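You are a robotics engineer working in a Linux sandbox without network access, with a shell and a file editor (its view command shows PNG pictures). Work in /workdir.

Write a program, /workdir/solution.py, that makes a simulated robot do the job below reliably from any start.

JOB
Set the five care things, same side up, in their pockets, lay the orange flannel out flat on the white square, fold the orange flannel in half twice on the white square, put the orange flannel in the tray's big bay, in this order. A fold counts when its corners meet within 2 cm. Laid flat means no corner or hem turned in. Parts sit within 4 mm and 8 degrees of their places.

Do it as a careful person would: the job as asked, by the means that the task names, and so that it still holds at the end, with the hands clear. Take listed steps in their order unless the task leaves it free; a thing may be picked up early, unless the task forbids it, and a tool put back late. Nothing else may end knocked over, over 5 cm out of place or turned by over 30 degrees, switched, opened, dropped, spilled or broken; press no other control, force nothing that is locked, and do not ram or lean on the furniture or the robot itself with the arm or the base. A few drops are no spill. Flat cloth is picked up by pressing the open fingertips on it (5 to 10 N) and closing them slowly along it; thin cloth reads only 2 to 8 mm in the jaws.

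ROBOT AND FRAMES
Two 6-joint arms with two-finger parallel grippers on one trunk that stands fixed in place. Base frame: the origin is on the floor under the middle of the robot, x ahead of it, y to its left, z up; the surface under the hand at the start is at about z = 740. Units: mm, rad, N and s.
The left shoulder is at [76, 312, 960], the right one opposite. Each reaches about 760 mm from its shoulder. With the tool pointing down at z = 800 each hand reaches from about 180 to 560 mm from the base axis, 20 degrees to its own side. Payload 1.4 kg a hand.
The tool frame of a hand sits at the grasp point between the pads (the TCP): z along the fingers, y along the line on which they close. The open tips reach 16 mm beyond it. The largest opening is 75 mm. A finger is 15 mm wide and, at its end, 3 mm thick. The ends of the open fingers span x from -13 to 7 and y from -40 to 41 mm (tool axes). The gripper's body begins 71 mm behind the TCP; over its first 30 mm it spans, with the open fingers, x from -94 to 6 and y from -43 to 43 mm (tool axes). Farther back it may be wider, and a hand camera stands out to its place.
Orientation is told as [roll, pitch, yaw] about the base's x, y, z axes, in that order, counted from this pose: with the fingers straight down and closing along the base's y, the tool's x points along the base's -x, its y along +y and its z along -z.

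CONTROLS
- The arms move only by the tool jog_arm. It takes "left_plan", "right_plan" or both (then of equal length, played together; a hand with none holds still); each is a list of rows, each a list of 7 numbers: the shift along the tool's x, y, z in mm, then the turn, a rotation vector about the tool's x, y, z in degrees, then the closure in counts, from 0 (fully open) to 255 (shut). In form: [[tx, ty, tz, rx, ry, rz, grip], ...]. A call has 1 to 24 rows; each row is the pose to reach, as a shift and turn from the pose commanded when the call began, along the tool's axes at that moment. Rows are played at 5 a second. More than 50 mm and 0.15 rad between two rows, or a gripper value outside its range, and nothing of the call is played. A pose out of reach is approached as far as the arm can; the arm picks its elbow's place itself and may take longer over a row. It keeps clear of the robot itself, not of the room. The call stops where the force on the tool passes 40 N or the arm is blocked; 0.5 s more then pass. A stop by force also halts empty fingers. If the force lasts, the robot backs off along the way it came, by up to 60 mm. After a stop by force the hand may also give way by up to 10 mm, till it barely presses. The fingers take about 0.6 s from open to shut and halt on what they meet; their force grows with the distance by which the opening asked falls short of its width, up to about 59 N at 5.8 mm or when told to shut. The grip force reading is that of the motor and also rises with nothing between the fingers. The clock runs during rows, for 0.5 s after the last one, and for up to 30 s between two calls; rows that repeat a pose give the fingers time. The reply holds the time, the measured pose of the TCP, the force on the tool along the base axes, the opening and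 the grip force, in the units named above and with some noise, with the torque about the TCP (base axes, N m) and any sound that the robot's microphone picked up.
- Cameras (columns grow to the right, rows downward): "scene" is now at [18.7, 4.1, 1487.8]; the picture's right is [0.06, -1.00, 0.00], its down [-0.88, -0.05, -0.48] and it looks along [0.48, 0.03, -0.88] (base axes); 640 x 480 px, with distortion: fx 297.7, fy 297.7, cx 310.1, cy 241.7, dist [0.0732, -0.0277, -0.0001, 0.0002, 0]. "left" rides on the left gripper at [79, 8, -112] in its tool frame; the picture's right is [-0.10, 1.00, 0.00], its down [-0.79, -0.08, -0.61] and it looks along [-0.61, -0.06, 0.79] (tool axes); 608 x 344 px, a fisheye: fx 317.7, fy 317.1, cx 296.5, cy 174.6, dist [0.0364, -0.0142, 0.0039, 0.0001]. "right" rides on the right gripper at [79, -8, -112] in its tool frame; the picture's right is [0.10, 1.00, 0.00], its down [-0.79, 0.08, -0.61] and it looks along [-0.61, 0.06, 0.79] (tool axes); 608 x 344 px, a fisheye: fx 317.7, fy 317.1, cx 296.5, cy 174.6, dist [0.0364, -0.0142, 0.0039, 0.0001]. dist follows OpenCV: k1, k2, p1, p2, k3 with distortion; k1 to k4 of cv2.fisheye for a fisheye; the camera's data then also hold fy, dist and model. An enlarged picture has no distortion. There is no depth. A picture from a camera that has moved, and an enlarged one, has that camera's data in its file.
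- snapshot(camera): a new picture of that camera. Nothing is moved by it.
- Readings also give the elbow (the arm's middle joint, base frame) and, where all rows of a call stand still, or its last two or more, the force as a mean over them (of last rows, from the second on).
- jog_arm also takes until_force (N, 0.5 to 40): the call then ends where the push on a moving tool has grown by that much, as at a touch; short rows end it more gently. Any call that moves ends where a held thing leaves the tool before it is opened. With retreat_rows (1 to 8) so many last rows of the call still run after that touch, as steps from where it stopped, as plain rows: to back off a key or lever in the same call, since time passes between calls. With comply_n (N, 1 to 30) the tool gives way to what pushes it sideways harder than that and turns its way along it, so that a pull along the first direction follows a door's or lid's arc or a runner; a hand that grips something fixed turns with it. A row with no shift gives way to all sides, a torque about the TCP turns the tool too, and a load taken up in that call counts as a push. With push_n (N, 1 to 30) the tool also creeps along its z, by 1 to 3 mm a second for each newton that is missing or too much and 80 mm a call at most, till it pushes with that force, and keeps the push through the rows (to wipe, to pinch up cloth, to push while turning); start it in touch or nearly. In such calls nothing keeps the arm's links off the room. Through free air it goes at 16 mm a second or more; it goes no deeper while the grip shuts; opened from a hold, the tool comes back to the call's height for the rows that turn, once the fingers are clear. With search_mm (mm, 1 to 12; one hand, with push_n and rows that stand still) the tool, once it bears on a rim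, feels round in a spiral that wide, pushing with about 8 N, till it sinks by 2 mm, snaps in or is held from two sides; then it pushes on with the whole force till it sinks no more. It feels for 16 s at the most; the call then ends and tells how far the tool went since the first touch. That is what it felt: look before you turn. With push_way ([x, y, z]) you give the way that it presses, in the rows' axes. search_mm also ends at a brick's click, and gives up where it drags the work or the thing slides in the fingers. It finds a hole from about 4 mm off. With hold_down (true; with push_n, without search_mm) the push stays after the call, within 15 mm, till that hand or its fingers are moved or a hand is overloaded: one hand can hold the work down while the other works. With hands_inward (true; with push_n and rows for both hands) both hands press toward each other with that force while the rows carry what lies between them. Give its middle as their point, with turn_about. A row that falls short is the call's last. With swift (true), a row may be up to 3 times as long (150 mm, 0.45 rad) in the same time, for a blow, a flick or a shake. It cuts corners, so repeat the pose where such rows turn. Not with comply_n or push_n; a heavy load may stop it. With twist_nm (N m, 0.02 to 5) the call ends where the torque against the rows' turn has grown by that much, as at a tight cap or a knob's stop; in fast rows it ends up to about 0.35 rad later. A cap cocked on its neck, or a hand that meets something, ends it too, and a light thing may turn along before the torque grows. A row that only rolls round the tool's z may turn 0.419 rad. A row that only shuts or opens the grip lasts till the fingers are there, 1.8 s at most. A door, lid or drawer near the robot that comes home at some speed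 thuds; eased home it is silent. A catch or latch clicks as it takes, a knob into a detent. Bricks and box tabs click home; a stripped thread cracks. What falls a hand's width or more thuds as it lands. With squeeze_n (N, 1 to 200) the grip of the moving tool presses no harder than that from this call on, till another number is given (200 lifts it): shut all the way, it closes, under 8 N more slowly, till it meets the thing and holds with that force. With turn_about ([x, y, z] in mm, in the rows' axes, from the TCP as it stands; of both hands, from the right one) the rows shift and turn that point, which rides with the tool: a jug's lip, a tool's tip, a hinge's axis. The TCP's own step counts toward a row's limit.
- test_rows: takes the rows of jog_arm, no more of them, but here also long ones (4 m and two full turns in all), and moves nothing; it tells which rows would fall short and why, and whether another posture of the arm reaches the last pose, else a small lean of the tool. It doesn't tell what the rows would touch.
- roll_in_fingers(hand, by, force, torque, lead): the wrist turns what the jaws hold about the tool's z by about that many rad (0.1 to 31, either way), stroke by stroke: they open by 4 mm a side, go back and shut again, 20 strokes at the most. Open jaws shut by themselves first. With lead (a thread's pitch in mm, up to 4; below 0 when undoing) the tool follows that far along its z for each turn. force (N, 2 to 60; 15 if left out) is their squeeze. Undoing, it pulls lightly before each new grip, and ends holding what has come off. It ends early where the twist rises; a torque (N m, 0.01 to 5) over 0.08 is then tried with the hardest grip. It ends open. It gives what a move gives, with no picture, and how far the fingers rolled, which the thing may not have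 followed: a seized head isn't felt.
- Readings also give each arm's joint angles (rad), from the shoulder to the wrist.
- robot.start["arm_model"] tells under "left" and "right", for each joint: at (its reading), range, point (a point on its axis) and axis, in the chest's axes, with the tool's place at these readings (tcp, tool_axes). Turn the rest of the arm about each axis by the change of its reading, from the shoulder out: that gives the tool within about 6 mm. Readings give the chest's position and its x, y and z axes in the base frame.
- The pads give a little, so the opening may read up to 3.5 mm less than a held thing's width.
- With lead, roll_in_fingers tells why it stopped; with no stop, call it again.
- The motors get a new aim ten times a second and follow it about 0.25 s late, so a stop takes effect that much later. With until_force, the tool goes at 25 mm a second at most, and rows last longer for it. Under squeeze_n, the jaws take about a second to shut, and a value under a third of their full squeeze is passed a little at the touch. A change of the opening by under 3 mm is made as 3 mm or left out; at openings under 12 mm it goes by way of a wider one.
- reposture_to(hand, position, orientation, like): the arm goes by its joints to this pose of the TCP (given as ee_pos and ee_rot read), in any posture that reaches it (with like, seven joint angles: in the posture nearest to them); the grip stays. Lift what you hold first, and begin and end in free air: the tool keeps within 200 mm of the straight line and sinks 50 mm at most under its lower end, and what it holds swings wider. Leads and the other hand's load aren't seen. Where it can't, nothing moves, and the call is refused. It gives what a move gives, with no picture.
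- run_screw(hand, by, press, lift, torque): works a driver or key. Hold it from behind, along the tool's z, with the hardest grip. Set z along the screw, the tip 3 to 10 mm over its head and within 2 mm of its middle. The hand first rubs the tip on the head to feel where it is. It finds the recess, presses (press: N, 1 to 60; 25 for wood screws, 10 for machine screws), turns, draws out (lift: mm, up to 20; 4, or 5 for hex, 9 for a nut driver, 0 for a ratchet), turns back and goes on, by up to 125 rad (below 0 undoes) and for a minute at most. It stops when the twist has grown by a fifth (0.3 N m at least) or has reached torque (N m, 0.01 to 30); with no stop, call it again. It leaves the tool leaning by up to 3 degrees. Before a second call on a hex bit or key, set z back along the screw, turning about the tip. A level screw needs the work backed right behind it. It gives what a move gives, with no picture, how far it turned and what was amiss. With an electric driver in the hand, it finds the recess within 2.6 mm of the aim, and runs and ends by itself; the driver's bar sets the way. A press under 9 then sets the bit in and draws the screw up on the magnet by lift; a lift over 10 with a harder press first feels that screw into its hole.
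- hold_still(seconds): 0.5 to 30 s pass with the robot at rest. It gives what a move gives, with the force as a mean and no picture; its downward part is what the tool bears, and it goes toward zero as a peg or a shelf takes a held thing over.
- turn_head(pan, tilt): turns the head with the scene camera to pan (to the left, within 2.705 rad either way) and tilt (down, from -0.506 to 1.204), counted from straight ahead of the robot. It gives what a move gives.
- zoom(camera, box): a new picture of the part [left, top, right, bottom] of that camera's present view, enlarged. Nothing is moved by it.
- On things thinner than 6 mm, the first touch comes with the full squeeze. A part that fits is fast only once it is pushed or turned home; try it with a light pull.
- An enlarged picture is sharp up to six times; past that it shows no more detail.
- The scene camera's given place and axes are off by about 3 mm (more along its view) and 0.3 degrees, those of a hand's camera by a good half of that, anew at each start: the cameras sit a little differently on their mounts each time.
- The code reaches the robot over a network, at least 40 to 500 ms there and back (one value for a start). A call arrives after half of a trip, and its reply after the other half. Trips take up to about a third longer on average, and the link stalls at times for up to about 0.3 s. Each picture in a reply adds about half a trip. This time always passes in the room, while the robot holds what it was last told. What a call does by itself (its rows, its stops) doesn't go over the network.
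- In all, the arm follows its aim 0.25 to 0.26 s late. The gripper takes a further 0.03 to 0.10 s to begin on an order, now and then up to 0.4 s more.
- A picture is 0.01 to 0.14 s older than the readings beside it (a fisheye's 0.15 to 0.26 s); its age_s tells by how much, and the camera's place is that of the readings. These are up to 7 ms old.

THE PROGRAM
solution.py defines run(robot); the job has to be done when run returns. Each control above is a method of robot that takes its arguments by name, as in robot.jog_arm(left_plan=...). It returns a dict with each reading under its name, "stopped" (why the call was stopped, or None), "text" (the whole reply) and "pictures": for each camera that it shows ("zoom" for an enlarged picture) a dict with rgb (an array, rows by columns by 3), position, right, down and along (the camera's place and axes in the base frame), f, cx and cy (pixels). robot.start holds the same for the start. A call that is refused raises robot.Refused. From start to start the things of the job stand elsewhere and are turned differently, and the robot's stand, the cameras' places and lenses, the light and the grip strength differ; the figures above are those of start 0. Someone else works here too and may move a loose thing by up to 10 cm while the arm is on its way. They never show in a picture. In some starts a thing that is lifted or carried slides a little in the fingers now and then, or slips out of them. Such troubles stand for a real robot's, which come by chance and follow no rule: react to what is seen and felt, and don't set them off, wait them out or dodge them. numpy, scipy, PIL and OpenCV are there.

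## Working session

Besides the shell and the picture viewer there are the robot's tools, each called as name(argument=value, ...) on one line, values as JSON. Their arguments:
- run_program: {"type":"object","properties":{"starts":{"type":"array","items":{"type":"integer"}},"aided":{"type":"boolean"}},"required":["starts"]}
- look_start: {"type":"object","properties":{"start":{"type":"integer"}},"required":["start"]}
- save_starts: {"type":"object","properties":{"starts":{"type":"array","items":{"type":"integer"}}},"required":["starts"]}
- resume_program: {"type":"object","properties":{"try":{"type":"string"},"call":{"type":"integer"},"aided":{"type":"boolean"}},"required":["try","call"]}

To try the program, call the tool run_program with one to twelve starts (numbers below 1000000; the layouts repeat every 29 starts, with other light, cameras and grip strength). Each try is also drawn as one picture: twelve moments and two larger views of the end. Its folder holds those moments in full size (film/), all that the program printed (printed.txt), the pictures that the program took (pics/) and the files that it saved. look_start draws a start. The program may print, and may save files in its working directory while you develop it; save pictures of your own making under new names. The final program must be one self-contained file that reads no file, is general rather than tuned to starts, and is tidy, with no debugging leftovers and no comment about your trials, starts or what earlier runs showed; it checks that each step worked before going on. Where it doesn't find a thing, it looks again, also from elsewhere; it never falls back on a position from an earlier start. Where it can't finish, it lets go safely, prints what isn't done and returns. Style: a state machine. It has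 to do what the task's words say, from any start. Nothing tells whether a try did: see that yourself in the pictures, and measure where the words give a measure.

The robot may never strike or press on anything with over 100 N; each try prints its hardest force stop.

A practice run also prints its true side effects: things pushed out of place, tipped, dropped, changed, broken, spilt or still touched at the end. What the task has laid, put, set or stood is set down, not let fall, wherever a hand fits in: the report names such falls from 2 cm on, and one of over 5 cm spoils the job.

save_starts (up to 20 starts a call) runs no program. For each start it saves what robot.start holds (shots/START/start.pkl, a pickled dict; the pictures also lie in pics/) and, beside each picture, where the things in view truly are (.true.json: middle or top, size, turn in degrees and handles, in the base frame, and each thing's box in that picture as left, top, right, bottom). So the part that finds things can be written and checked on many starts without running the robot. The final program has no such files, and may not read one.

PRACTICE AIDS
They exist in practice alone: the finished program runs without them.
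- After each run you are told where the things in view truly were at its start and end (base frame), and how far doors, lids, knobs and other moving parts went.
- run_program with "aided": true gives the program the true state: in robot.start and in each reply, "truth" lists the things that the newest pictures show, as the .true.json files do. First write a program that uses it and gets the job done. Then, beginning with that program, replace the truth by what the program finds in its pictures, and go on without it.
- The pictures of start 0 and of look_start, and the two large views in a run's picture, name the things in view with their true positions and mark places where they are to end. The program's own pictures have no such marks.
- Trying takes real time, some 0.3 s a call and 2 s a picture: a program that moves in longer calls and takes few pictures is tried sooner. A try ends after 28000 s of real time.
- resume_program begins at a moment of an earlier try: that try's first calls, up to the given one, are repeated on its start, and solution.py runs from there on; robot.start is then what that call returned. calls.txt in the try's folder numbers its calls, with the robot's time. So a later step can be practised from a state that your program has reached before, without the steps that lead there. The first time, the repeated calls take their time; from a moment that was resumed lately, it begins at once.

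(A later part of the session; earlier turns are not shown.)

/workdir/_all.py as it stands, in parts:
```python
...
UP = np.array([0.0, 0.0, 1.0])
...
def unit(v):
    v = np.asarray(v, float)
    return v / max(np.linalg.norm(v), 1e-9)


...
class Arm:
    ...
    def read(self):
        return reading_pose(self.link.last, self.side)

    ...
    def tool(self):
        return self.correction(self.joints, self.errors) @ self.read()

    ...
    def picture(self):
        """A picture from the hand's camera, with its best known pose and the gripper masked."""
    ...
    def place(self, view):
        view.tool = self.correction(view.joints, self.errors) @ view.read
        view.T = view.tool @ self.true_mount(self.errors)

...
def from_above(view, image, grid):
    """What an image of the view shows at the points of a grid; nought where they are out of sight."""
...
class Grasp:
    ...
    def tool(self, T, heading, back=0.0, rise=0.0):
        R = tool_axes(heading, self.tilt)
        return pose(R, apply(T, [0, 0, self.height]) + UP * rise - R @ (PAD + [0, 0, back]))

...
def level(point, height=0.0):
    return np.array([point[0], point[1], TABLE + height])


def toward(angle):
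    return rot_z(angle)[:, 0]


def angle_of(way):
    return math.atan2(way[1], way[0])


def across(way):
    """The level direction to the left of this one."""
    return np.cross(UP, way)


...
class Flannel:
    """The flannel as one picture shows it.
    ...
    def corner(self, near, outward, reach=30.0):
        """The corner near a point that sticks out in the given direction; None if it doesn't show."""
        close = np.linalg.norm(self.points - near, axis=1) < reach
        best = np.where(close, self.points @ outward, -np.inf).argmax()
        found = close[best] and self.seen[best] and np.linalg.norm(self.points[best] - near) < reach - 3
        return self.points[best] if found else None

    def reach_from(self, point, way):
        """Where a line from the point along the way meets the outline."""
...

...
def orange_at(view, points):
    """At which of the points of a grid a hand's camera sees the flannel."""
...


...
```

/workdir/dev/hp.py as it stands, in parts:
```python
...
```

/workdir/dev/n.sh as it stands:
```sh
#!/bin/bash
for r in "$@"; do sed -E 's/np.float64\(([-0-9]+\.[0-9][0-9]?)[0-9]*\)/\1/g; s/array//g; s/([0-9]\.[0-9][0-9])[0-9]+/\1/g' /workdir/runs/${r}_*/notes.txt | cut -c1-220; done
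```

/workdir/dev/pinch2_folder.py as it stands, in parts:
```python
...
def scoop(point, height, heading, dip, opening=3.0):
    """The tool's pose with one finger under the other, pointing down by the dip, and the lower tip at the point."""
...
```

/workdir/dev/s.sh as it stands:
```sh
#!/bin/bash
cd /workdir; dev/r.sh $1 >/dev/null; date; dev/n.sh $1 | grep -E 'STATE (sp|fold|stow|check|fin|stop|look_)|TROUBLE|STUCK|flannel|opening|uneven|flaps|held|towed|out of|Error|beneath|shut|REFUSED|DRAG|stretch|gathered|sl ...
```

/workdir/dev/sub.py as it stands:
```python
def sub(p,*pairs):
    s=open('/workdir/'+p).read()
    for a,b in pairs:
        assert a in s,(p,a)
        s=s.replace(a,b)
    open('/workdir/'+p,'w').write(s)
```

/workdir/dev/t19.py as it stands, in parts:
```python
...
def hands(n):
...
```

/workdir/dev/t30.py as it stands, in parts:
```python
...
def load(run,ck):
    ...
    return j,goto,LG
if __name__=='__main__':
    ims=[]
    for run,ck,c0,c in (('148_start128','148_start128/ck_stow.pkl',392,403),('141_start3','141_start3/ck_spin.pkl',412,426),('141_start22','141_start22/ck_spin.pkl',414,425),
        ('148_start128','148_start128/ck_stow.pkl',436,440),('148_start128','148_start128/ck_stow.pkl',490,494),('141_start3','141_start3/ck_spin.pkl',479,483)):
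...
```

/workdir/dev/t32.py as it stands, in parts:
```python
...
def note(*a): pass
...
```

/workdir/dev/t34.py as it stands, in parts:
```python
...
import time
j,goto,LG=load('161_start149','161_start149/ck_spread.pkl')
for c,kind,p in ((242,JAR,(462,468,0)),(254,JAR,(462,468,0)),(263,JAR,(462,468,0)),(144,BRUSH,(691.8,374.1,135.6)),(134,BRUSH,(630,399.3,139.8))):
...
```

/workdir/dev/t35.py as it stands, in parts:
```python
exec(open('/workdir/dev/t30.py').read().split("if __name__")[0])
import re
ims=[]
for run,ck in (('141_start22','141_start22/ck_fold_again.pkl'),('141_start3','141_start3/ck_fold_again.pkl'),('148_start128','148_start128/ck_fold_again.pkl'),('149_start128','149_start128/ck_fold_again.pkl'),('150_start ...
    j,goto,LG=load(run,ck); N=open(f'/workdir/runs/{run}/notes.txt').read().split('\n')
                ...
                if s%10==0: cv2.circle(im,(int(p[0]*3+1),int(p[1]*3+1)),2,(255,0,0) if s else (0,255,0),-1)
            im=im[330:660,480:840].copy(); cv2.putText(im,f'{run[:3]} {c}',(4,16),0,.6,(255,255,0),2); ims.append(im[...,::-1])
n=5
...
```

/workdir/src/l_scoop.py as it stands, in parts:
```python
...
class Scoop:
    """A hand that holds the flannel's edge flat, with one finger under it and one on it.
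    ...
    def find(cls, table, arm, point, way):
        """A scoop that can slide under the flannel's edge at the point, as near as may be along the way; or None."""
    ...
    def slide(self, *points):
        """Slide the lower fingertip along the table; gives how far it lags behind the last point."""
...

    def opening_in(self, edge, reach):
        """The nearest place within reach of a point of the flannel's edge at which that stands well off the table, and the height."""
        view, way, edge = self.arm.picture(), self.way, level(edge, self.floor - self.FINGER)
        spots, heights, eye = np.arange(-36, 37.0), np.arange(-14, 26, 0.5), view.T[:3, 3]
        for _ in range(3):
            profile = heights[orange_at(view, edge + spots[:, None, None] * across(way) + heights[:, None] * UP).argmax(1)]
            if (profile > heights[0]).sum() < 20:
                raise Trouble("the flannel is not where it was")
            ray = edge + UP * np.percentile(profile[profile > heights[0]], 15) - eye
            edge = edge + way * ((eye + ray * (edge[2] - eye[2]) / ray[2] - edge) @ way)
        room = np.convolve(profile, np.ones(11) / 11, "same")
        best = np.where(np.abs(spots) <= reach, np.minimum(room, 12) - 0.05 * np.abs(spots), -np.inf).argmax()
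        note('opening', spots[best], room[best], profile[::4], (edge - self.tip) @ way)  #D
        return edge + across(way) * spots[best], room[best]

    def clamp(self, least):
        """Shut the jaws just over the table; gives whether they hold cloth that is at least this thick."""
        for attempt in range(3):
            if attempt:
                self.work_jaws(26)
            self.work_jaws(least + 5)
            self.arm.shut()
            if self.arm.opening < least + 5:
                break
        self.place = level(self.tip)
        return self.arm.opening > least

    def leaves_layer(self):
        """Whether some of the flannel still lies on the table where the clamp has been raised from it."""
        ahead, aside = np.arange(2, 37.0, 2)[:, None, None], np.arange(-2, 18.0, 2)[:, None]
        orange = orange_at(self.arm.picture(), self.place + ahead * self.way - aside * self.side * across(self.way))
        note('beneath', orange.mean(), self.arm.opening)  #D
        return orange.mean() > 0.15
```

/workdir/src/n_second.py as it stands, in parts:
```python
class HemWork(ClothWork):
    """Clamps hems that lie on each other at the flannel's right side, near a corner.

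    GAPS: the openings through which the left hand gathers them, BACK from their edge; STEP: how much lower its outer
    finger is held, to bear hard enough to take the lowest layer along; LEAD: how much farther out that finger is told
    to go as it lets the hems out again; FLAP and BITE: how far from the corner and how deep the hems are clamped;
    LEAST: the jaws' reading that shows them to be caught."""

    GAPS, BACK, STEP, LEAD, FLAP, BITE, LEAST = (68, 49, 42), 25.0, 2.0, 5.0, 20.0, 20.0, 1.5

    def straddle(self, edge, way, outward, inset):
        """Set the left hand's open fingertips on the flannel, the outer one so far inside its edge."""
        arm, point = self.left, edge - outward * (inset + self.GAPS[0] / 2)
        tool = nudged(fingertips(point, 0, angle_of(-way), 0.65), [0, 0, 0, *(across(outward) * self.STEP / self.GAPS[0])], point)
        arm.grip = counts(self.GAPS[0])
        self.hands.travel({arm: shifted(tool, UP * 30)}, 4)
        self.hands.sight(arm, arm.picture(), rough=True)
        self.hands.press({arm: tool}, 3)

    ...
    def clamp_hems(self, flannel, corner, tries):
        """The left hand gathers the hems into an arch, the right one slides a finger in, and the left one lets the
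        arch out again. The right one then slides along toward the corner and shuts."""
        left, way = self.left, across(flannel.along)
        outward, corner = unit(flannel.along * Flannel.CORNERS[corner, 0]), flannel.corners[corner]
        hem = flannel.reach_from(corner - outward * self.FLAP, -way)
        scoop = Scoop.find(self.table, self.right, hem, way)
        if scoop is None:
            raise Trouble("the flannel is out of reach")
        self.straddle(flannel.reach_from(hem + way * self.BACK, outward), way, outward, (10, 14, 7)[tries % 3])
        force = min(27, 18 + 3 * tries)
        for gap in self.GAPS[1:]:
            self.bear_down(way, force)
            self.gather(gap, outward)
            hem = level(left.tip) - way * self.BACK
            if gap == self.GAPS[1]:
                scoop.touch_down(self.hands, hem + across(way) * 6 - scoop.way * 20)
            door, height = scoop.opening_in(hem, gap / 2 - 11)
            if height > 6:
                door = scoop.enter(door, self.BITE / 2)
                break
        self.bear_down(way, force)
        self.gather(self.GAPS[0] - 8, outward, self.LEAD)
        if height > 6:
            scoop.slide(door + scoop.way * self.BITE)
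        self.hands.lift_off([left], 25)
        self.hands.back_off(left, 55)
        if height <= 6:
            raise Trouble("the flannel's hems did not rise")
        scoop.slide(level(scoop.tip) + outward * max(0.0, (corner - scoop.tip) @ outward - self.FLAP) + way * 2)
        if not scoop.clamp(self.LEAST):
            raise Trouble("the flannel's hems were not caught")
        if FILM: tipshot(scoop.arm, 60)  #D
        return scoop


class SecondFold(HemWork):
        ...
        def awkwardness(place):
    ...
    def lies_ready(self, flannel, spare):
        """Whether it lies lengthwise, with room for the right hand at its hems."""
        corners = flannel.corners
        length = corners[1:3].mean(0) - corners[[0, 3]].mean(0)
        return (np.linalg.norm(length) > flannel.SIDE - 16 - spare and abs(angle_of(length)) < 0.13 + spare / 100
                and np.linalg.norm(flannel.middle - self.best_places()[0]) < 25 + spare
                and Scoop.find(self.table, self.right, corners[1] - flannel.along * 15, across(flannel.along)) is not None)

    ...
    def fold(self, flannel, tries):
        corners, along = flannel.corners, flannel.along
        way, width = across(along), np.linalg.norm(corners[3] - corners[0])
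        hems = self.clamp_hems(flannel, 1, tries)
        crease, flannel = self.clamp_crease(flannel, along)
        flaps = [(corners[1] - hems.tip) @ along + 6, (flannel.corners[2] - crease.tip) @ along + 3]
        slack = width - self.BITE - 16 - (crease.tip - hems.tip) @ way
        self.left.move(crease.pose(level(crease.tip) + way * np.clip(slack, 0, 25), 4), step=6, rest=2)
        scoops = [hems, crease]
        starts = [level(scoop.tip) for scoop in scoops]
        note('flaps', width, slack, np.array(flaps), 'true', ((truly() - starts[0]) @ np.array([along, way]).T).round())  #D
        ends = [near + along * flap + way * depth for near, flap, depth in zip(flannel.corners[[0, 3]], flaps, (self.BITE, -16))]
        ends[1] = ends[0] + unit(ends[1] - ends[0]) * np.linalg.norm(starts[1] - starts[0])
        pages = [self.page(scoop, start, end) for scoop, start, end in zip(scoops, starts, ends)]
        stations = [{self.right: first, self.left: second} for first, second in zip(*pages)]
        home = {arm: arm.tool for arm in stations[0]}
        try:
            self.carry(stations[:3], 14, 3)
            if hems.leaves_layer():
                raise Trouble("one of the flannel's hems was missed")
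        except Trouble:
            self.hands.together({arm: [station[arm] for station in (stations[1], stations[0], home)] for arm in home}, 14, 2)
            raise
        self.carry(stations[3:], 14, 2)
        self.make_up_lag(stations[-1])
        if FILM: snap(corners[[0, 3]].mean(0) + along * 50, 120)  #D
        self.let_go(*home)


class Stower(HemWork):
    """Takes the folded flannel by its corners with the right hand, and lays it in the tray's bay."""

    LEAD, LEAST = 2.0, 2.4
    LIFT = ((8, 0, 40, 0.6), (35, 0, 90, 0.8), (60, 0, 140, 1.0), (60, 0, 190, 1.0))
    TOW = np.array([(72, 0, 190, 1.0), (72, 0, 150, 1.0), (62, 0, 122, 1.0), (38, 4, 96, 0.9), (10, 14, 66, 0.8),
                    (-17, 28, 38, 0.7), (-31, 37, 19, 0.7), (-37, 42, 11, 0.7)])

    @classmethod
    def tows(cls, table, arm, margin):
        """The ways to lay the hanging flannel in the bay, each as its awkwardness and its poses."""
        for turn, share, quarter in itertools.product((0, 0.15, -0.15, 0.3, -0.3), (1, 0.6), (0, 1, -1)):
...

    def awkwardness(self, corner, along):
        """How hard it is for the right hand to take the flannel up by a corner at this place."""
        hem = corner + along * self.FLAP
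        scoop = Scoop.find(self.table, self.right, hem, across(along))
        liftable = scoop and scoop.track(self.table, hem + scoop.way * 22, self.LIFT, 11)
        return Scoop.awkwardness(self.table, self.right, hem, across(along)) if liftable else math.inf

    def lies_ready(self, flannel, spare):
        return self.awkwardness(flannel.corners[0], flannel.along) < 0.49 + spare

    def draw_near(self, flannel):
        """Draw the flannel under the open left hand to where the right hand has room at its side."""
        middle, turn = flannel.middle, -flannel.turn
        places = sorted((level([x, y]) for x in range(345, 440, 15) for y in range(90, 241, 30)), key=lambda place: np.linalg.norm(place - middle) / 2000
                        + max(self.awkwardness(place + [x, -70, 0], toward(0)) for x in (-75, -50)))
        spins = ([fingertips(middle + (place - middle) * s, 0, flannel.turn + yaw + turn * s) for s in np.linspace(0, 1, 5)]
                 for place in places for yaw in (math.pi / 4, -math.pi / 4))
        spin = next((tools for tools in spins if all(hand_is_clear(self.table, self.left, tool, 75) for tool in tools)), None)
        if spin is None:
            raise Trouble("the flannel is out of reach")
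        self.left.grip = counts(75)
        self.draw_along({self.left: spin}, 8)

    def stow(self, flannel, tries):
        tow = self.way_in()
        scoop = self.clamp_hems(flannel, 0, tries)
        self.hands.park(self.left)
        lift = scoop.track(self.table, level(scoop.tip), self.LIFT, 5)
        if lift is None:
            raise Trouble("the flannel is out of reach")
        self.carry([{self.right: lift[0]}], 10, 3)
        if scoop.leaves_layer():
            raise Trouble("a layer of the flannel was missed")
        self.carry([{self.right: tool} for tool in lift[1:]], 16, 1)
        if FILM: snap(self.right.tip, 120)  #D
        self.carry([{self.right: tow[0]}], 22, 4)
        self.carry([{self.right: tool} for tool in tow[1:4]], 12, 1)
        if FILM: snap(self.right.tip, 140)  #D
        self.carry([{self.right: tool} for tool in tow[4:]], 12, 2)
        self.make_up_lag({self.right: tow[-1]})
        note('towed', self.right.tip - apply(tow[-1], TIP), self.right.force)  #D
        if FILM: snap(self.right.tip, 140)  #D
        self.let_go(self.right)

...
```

View /workdir/v/o.png

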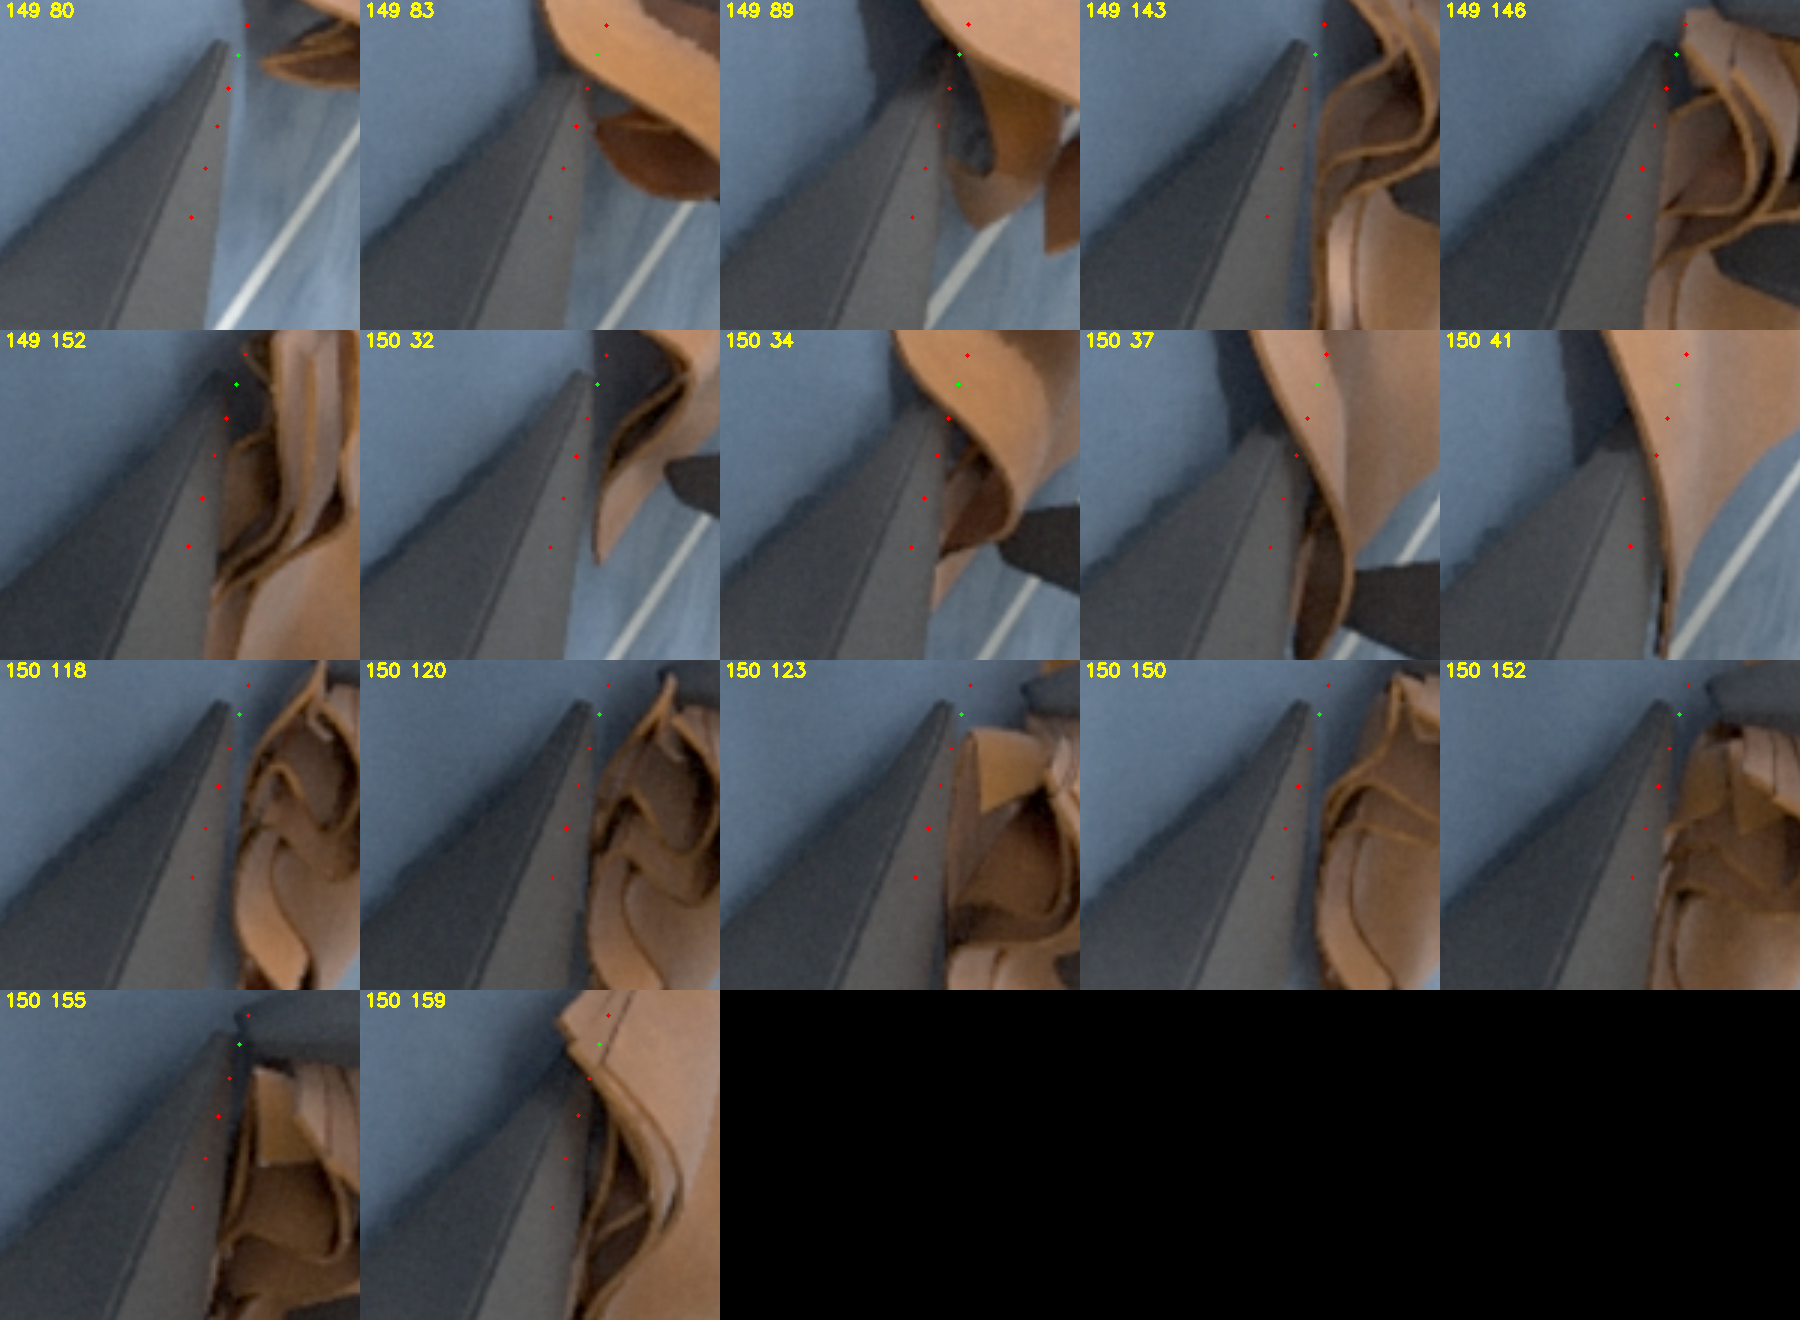

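```bash
cd /workdir/dev && cat > t36.py <<'E'
exec(open('/workdir/dev/t30.py').read().split("if __name__")[0])
ims=[]
for run,c0,c in (('162_start156',315,326),('148_start128',392,403),('161_start149',421,433),('159_start116',72,83),('150_start128',43,59),('141_start3',412,426),('141_start22',414,425),('161_start149',471,475),('162_start156',422,426)):
    j,goto,LG=load(run,run+'/ck_fold_again.pkl'); a=j.hands.right; goto(c0); p0=level(a.tip); way=unit(a.tool[:3,2]*[1,1,0]); goto(c); v=a.picture()
    G=p0+np.arange(80,-40,-.5)[:,None,None]*-across(way)+np.arange(90,-30,-.5)[None,:,None]*way
    im=np.ascontiguousarray(from_above(v,v.rgb,G)); im[orange_at(v,G)]=(255,140,0); im[::20,180]=255; im[160,::20]=255; im[158:163,178:183]=(255,0,0)
    im=cv2.resize(im,(360,360)); cv2.putText(im,f'{run[:3]} {c}',(4,16),0,.6,(255,255,0),2); ims.append(im[...,::-1])
n=5
while len(ims)%n: ims.append(ims[0]*0)
cv2.imwrite('/workdir/v/o.png',np.vstack([np.hstack(ims[i:i+n]) for i in range(0,len(ims),n)]))
E
python3 t36.py
```

```text
(no output)
```

View /workdir/v/o.png

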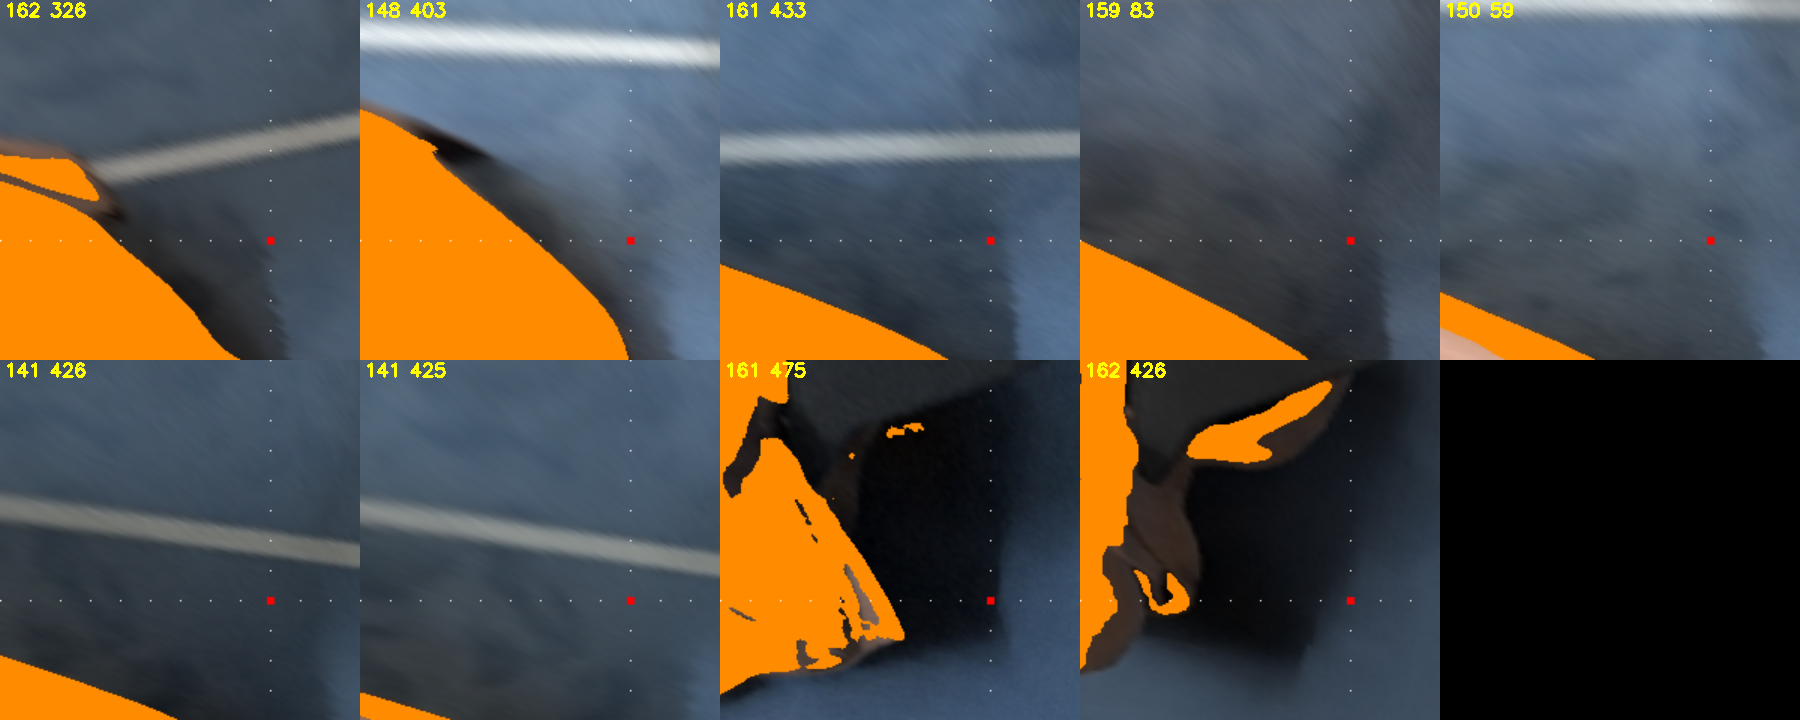

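```bash
cd /workdir && python3 - <<'E'
exec(open('/workdir/dev/sub.py').read())
sub('src/l_scoop.py',
('''    def opening_in(self, edge, reach):
        """The nearest place within reach of a point of the flannel's edge at which that stands well off the table, and the height."""
        view, way, edge = self.arm.picture(), self.way, level(edge, self.floor - self.FINGER)
''','''    def opening_in(self, edge, way, reach):
        """The nearest place within reach of a point of the flannel's edge at which that stands well off the table,
        and the height. way: square to the edge and into the flannel."""
        view, edge = self.arm.picture(), level(edge, self.floor - self.FINGER)
'''),
('''    def clamp(self, least):''','''    def bite(self):
        """How far the flannel is seen to cover the lower finger."""
        depths = np.arange(0, 45.0)
        covered = orange_at(self.arm.picture(), self.tip + UP * 1.5 - np.outer(depths, self.arm.tool[:3, 2]))
        note('bite', depths[covered].max(initial=0))  #D
        return depths[covered].max(initial=0)

    def clamp(self, least):'''),
('''    def leaves_layer(self):
        """Whether some of the flannel still lies on the table where the clamp has been raised from it."""
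        ahead, aside = np.arange(2, 37.0, 2)[:, None, None], np.arange(-2, 18.0, 2)[:, None]
''','''    def leaves_layer(self, ahead, aside):
        """Whether some of the flannel still lies on the table, in a patch so far ahead and aside of where it was clamped."""
        ahead, aside = np.arange(ahead - 18, ahead + 19, 2.0)[:, None, None], np.arange(aside - 8, aside + 9, 2.0)[:, None]
'''),
('return orange.mean() > 0.15','return orange.mean() > 0.2'))
sub('src/n_second.py',
('20.0, 20.0, 1.5','20.0, 20.0, 2.15'),
('LEAD, LEAST = 2.0, 2.4','LEAD, LEAST = 2.0, 2.9'),
('scoop.opening_in(hem, gap / 2 - 11)','scoop.opening_in(hem, way, gap / 2 - 11)'),
('''        if not scoop.clamp(self.LEAST):''','''        lack = self.BITE - scoop.bite()
        if lack > 4:
            scoop.slide(level(scoop.tip) + way * min(lack + 2, 12))
        if not scoop.clamp(self.LEAST):'''),
('''        outward, corner = unit(flannel.along * Flannel.CORNERS[corner, 0]), flannel.corners[corner]
        hem = flannel.reach_from(corner - outward * self.FLAP, -way)
''','''        hem, outward, corner = self.hem(flannel, corner), unit(flannel.along * Flannel.CORNERS[corner, 0]), flannel.corners[corner]
'''),
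('''    def straddle(self,''','''    def hem(self, flannel, corner):
        """The point of the flannel's right edge at which it is clamped near this corner."""
        outward = unit(flannel.along * Flannel.CORNERS[corner, 0])
        return flannel.reach_from(flannel.corners[corner] - outward * self.FLAP, -across(flannel.along))

    def straddle(self,'''),
('''Scoop.find(self.table, self.right, corners[1] - flannel.along * 15, across(flannel.along)) is not None)''','''Scoop.find(self.table, self.right, self.hem(flannel, 1), across(flannel.along)) is not None)'''),
('if hems.leaves_layer():','if hems.leaves_layer(56, 0) or self.right.opening < self.LEAST - 0.15:'),
('if scoop.leaves_layer():','if scoop.leaves_layer(19, 7):'),
('''        return self.awkwardness(flannel.corners[0], flannel.along) < 0.49 + spare''','''        return self.awkwardness(self.hem(flannel, 0), flannel.along) < 0.49 + spare'''),
('''    def awkwardness(self, corner, along):
        """How hard it is for the right hand to take the flannel up by a corner at this place."""
        hem = corner + along * self.FLAP
''','''    def awkwardness(self, hem, along):
        """How hard it is for the right hand to take the flannel up by its hems at this place."""
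'''),
('for x in (-75, -50)))','for x in (-55, -30)))'))
E
grep -n "def enter" -A6 src/l_scoop.py; grep -h "shut right" runs/1[4-6]*/notes.txt | awk '$4>2.6{print $4}' | tr '\n' ' '; for r in 149_start128 150_start128 159_start116 161_start149 141_start3 148_start128; do echo $r; grep -E "shut right [34]|TRUE2.*|beneath" runs/$r/notes.txt | sed 's/flannel.*TRUE2//' | cut -c1-80 | tail -7; done
```

```text
116:    def enter(self, door, depth):
117-        """Slide the finger in at a point of the flannel's edge; gives that point as it has to be aimed at."""
118-        lag = self.slide(door - self.way * 21, door - self.way * 9)
119-        self.slide(door + lag - self.way * 5, door + lag + self.way * depth)
120-        return door + lag
121-
122-    def opening_in(self, edge, way, reach):
2.7 3.2 3.7 4.0 3.4 3.4 4.0 4.8 3.7 3.8 4.6 3.2 149_start128
[127]  max 32 rel [-4, 2] [6, 4] [13, 25] at [289.0, 56.0, 741.0]
[155] shut right 4.0 60.0 None
[161] beneath 0.0 4.0
[165] snap TRUE2 max 23 rel [-10, -1] [-6, 1] [7, 9] at [293.0, 141.0, 934.0]
[169] snap TRUE2 max 23 rel [-1, 8] [2, 2] [9, -10] at [612.0, -243.0, 834.0]
[172] snap TRUE2 max 22 rel [0, 7] [2, 1] [7, -10] at [560.0, -201.0, 768.0]
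[177]  max 26 rel [-2, 10] [0, 5] [10, -6] at [533.0, -205.0, 750.0]
150_start128
[131]  max 22 rel [-22, -3] [-16, -5] [-16, -3] at [321.0, 46.0, 755.0]
[161] shut right 4.8 59.7 None
[166] beneath 0.0 4.8
[168] snap TRUE2 max 33 rel [-30, -9] [-27, -9] [-24, -9] at [325.0, 123.0, 938.
[172] snap TRUE2 max 32 rel [-5, 30] [-6, 26] [-5, 23] at [609.0, -261.0, 838.0]
[175] snap TRUE2 max 31 rel [-3, 29] [-4, 26] [-3, 22] at [560.0, -220.0, 773.0]
[184]  max 30 rel [-5, 29] [-6, 24] [-7, 20] at [526.0, -220.0, 750.0]
159_start116
[83] beneath 0.0 2.5
[94]  max 11 rel [-1, -3] [-2, -9] [-6, 1] at [282.0, 110.0, 741.0]
[118] shut right 3.8 59.3 None
[122] beneath 0.0 3.8
[133]  max 18 rel [-3, 0] [-17, -4] [-13, 0] at [522.0, -234.0, 746.0]
161_start149
[433] beneath 0.0 2.5
[471] shut right 4.6 47.5 None
[475] beneath 0.09 4.4
141_start3
[426] beneath 0.0 2.5
[438]  max 8 rel [1, -3] [-2, 1] [-4, 2] at [278.0, 65.0, 741.0]
[449]  max 10 rel [-3, -1] [4, 6] [1, 3] at [283.0, 266.0, 741.0]
[469]  max 8 rel [-2, -1] [3, 5] [-1, -2] at [274.0, 279.0, 741.0]
[479] shut right 3.2 46.9 None
[483] beneath 0.23 3.1
[493]  max 80 rel [25, 16] [80, 8] [53, 22] at [389.0, -260.0, 750.0]
148_start128
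[403] beneath 0.0 1.7
[436] shut right 3.4 59.3 None
[440] beneath 0.74 3.4
[490] shut right 3.4 48.6 None
[494] beneath 0.0 3.4
```

```bash
cd /workdir && python3 - <<'E'
exec(open('/workdir/dev/sub.py').read())
sub('src/l_scoop.py',('return orange.mean() > 0.2','return orange.mean() > 0.15'))
sub('src/n_second.py',
('LEAD, LEAST = 2.0, 2.9','LEAD, LEAST = 2.0, 3.55'),
('if not scoop.clamp(self.LEAST):','if not scoop.clamp(self.LEAST * (1 if tries < 4 else 0.85)):'),
('if hems.leaves_layer(56, 0) or self.right.opening < self.LEAST - 0.15:','if hems.leaves_layer(56, 0):'),
("LEAST: the jaws' reading that shows them to be caught.","LEAST: the jaws' reading that shows all of them to be caught."))
E
dev/mk.sh dev/log0.py src/z_main.py dev/main.py && cd dev && cat > t37.py <<'E'
exec(open('/workdir/dev/t30.py').read().split("if __name__")[0])
def note(*a): print(*[np.round(x,1) for x in a[1:]])
j,goto,LG=load('162_start156','162_start156/ck_fold_again.pkl'); a=j.hands.right
goto(302); s=Scoop(a,math.pi/2-.2,.53); s.floor=5.14; way=toward(math.pi/2-.02)
print(s.opening_in(level(j.hands.left.tip)-way*25,way,13.5), s.bite())
for run,c0,c in (('162_start156',315,326),('148_start128',392,403),('161_start149',421,433),('159_start116',72,83)):
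    j,goto,LG=load(run,run+'/ck_fold_again.pkl'); a=j.hands.right; goto(c0); s=Scoop(a,angle_of(a.tool[:3,2])); s.place=level(a.tip); goto(c); print(run,s.leaves_layer(56,0))
E
python3 t37.py; timeout 60 python3 t32.py "[19]"
```

```text
4.0 10.5 [-14.    2.    2.5   3.    4.    5.    5.5   7.    7.5   8.5  12.   10.5
   7.    3.5   1.5   0.5   0.   -0.5  -0.5] 20.0
0.0
(array([457.44443496, 142.52369473, 742.29      ]), np.float64(10.454545454545455)) 0.0
0.6 1.8
162_start156 True
1.0 1.7
148_start128 True
0.0 2.5
161_start149 False
0.0 2.5
159_start116 False
19 [397. 180.] [ 458. -107.] 173 True | place [392. 225.] swing 2 0.33/-0.1 0.33/0.2 0.33/0.0 0.33/0.3 0.33/0.0 0.33/0.3 0.33/-0.2 0.33/0.2 | stow [0.48, 0.53, 0.48] (0.38, 360, 240) tows 12 -0.6 4
```

run_program(starts=[164])

```text
start 164: the program ran to its end; ended at 1121 s after 603 calls; force stops 0; side effects: none; picture: runs/163_start164/film.png
truly, at the start (base frame, mm): wooden care tray middle [458.0, -107.0, 751.0], turned 173.0 degrees; small wax tin middle [571.0, 559.0, 753.0], turned 170.0 degrees; crepe eraser middle [468.0, -336.0, 754.0], turned 92.0 degrees; small wax tin middle [406.0, -428.0, 753.0], turned -24.0 degrees; cream jar middle [623.0, 393.0, 764.0], turned -155.0 degrees; welt brush middle [371.0, 363.0, 758.0], turned 146.0 degrees; orange flannel middle [502.0, 209.0, 749.0], its own corners [[412.0, 119.0, 741.0], [550.0, 56.0, 743.0], [595.0, 300.0, 741.0], [449.0, 358.0, 741.0]], 57% lying open; white square top [397.0, 180.0, 740.0], turned -90.0 degrees; tray's big bay top [523.0, -115.0, 745.0], turned 173.0 degrees
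truly, at the end (base frame, mm): wooden care tray middle [458.0, -108.0, 751.0], turned 173.0 degrees; small wax tin middle [400.0, -33.0, 762.0], turned 101.0 degrees; crepe eraser middle [318.0, -159.0, 763.0], turned 173.0 degrees; small wax tin middle [384.0, -168.0, 762.0], turned 19.0 degrees; cream jar middle [391.0, -99.0, 773.0], turned 143.0 degrees; welt brush middle [329.0, -55.0, 767.0], turned -6.0 degrees; orange flannel middle [485.0, 208.0, 747.0], its own corners [[459.0, 133.0, 741.0], [457.0, 135.0, 742.0], [433.0, 160.0, 741.0], [431.0, 162.0, 742.0]], 27% lying open; white square top [397.0, 180.0, 740.0], turned -90.0 degrees; tray's big bay top [524.0, -115.0, 745.0], turned 173.0 degrees
Trouble: the crepe eraser does not go into its pocket.
Trouble: the flannel's hems did not rise.
Trouble: the flannel's hems did not rise.
Trouble: the flannel's hems did not rise.
Trouble: the flannel's hems did not rise.
Trouble: the flannel's hems did not rise.
Trouble: the flannel's hems did not rise.
Trouble: the flannel's hems did not rise.
Not done: put the flannel in the bay; put the tray back (the folded flannel is not caught).
```

```bash
cd /workdir && dev/s.sh 163 >/dev/null 2>&1; n=$(grep -n "STATE fold_again" runs/163_start164/notes.txt | head -1 | cut -d: -f1); tail -n +$n runs/163_start164/notes.txt | cut -c1-190 | grep -v "settle\|pocket\|pressed\|STATE examine\|drawn\|corners\|page\|checkpoint\|STATE rec\| tow \| tray " | head -90; cp v/o.png v/o1.png; python3 dev/hp.py 163 330 603 right
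```

```text
[315] STATE fold_again 603.1
[315] swing 0 2 -1.0 -0.92 [392.0, 211.23, 740.0]
[329] flannel [[269.0, 156.0], [520.0, 145.0], [531.0, 267.0], [278.0, 282.0]] [0, 129, -2, 126, 72, 78] 179 
[329] STATE fold_again 643.4
[332] sight left [1.0, -2.08, 2.71] [-0.16, 0.09, -0.14] 0.72 466
[334] borne [-0.42, 0.19, 1.9] [0.04, -0.13, 0.02]
[335] borne [-3.7, 1.3, 8.2] [0.04, -0.22, 0.05]
[336] borne [-3.5, 2.2, 10.4] [0.01, -0.29, 0.07]
[337] borne [-4.3, 2.0, 12.4] [-0.03, -0.34, 0.04]
[338] borne [-3.7, 2.4, 12.6] [-0.03, -0.37, 0.09]
[340] gathered 48.2 [481.42, 168.94, 739.07] [1.8, 1.4, 10.4] None
[344] opening 8.0 9.64 [-14.0, -14.0, 1.5, 1.5, 2.0, 2.0, 2.5, 3.0, 4.5, 6.5, 9.0, 10.5, 9.0, 5.0, 2.0, 0.5, 0.0, -0.5, -0.5] 25.15
[345] slid None 9.17 0.99 -1.22 [-2.1, -3.14, 2.96]
[346] slid None 9.17 1.01 -1.71 [-1.94, -4.63, 3.56]
[346] borne [1.19, 1.89, 11.34] [-0.04, 0.1, -0.05]
[347] borne [-0.5, 1.7, 12.2] [-0.03, 0.11, -0.03]
[348] borne [0.0, 1.0, 14.2] [0.01, 0.13, -0.04]
[349] gathered 60.2 [481.64, 169.14, 739.06] [-3.5, 1.9, 16.1] None
[350] slid None 9.17 -0.17 -2.73 [0.19, -4.94, 4.27]
[353] slid None 9.17 3.55 6.95 [-5.19, -2.92, 3.93]
[354] bite 18.0
[356] shut right 2.5 52.6 None
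[359] flannel [[274.0, 152.0], [533.0, 167.0], [534.0, 273.0], [280.0, 279.0]] [-7, 146, -1, 126, 71, 80] 177 
[362] slid None -2.76 -0.3 -1.18 [0.49, 3.94, 1.82]
[364] shut left 2.5 52.9 None
[365] flaps 125.55 14.12 [32.38, 20.25] true [[-485.0, -205.0], [-485.0, -205.0], [-485.0, -205.0], [-485.0, -205.0]]
[367] beneath 0.0 2.5
[369] held [0.4, -8.71, -3.98] [-1.65, 10.69, -3.48]
[378] flannel [[270.0, 127.0], [383.0, 133.0], [370.0, 263.0], [269.0, 268.0]] [139, 122, 150, 110, 187, 179] 124 
[378] STATE stow 739.8
[387] flannel [[367.0, 160.0], [484.0, 167.0], [471.0, 294.0], [371.0, 304.0]] [135, 125, 151, 107, 187, 179] 124 
[387] STATE stow 759.0
[391] sight left [0.15, 0.53, 1.6] [0.12, -0.26, 0.21] 0.75 516
[393] borne [-1.03, 0.79, 3.52] [0.07, 0.2, -0.02]
[394] borne [-1.1, 2.9, 10.3] [0.03, 0.26, -0.08]
[395] borne [-0.7, 3.1, 12.4] [0.03, 0.31, -0.08]
[396] borne [-1.0, 3.2, 13.8] [0.02, 0.32, -0.08]
[397] borne [-1.5, 3.9, 15.9] [0.05, 0.4, -0.11]
[398] gathered 47.6 [403.91, 183.42, 742.57] [-3.5, 1.8, 13.2] None
[402] opening -1.0 4.5 [1.0, 1.0, 1.0, 1.5, 2.5, 2.0, 2.0, 2.5, 3.5, 6.0, 2.5, 0.0, -1.5, -1.5, 1.0, 3.5, 6.5, 8.0, 8.5] 29.97
[402] borne [-3.18, 2.49, 13.17] [0.0, 0.03, 0.01]
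[403] borne [-3.9, 2.1, 15.7] [0.0, -0.02, 0.04]
[404] gathered 42.0 [408.45, 182.34, 742.24] [-2.8, 2.7, 12.8] None
[405] opening -3.0 2.77 [0.0, 0.0, 0.5, 0.5, 1.0, 1.0, 1.5, 2.0, 3.0, 4.0, 0.0, -2.0, -2.0, 0.5, 3.0, 5.5, 7.0, 7.5, 7.5] 30.12
[405] borne [-2.8, 2.7, 12.8] [0.01, 0.13, -0.03]
[406] borne [-2.4, 1.3, 13.4] [0.05, 0.14, 0.02]
[407] borne [-2.7, 2.1, 15.7] [-0.03, 0.1, -0.02]
[408] gathered 59.9 [413.16, 181.44, 743.77] [3.5, 3.4, 13.7] None
[410] TROUBLE the flannel's hems did not rise
[417] flannel [[385.0, 154.0], [493.0, 165.0], [478.0, 291.0], [372.0, 298.0]] [143, 125, 146, 108, 190, 177] 124 
[417] STATE stow 810.5
[421] sight left [0.84, 0.19, 1.55] [0.05, -0.08, 0.15] 0.73 507
[423] borne [-0.81, 0.76, 2.5] [0.05, 0.16, -0.05]
[424] borne [0.0, 3.4, 11.9] [0.06, 0.31, -0.13]
[425] borne [-2.0, 2.5, 12.6] [0.04, 0.31, -0.1]
[426] borne [-3.0, 3.3, 15.8] [0.02, 0.31, -0.09]
[427] borne [-1.3, 4.9, 18.2] [0.02, 0.34, -0.14]
[428] gathered 48.4 [416.65, 180.05, 742.01] [-2.4, 3.1, 17.4] None
[432] opening 0.0 3.09 [0.0, 0.0, 0.0, 0.5, 0.5, 1.0, 1.0, 1.5, 2.0, 3.0, 5.0, 0.0, -1.5, -2.0, 0.5, 3.5, 7.0, 8.0, 8.0] 28.62
[432] borne [-2.54, 3.07, 15.99] [-0.01, 0.01, 0.02]
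[433] borne [-3.6, 2.8, 16.8] [0.0, 0.04, 0.08]
[434] borne [-3.6, 2.7, 17.6] [0.0, 0.01, 0.08]
[435] gathered 40.9 [419.58, 179.66, 742.25] [-3.1, 2.3, 17.6] None
[436] opening 1.0 3.0 [0.0, 0.0, 0.0, 0.0, 0.0, 1.0, 1.0, 1.5, 2.0, 2.5, 4.5, 1.5, -0.5, -1.0, 3.0, 6.0, 8.0, 8.0, 8.0] 27.46
[436] borne [-3.1, 2.3, 17.6] [-0.03, 0.04, 0.03]
[437] gathered 59.6 [421.84, 177.72, 742.74] [1.9, 3.7, 13.8] None
[439] TROUBLE the flannel's hems did not rise
[447] flannel [[375.0, 170.0], [494.0, 155.0], [487.0, 284.0], [376.0, 291.0]] [133, 123, 140, 131, 196, 176] 123 
[447] STATE stow 861.5
[451] sight left [0.41, 0.4, 1.66] [0.16, -0.05, 0.31] 0.73 541
[453] borne [-0.86, 0.67, 2.7] [0.04, 0.0, 0.03]
[454] borne [-3.3, 3.1, 11.1] [0.02, -0.14, 0.05]
[455] borne [-3.1, 3.3, 13.6] [-0.03, -0.14, 0.03]
[456] borne [-3.5, 5.7, 19.1] [0.03, -0.18, 0.05]
[457] borne [-5.0, 5.1, 18.8] [-0.01, -0.31, 0.06]
[459] gathered 48.2 [423.61, 170.46, 740.72] [-3.8, 4.3, 20.5] None
[463] opening -6.0 2.91 [2.5, 2.5, 2.0, 1.5, 2.0, 2.0, 2.0, 2.5, 4.0, 1.0, -2.0, -4.0, -0.5, 4.0, 7.0, 7.0, 6.0, 6.0, 8.0] 34.77
[463] borne [-3.84, 4.78, 19.32] [-0.04, -0.11, 0.07]
[464] borne [-3.7, 5.3, 19.5] [0.0, -0.14, 0.05]
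[465] borne [-5.1, 4.0, 21.6] [-0.03, -0.19, 0.05]
[466] gathered 42.3 [426.81, 170.38, 740.55] [-3.6, 4.9, 20.9] None
[467] opening -4.0 1.45 [1.5, 1.0, 0.5, 0.5, 1.0, 1.0, 1.0, 1.0, 1.5, 1.5, -2.0, -4.5, -1.0, 4.0, 6.5, 5.5, 5.0, 6.0, 9.5] 37.31
[467] borne [-3.6, 4.9, 20.9] [-0.04, -0.16, 0.0]
[468] gathered 59.9 [430.17, 168.82, 742.28] [2.5, 2.8, 18.7] None
[470] TROUBLE the flannel's hems did not rise
[478] flannel [[388.0, 164.0], [510.0, 155.0], [495.0, 282.0], [382.0, 284.0]] [130, 125, 140, 131, 197, 175] 123 
[478] STATE stow 913.5
[482] sight left [0.37, -0.54, 1.32] [0.03, 0.06, -0.01] 0.76 523
[484] borne [-0.78, 0.3, 1.86] [0.07, -0.08, 0.03]
[485] borne [-2.1, 2.0, 9.5] [0.02, -0.17, 0.07]
```

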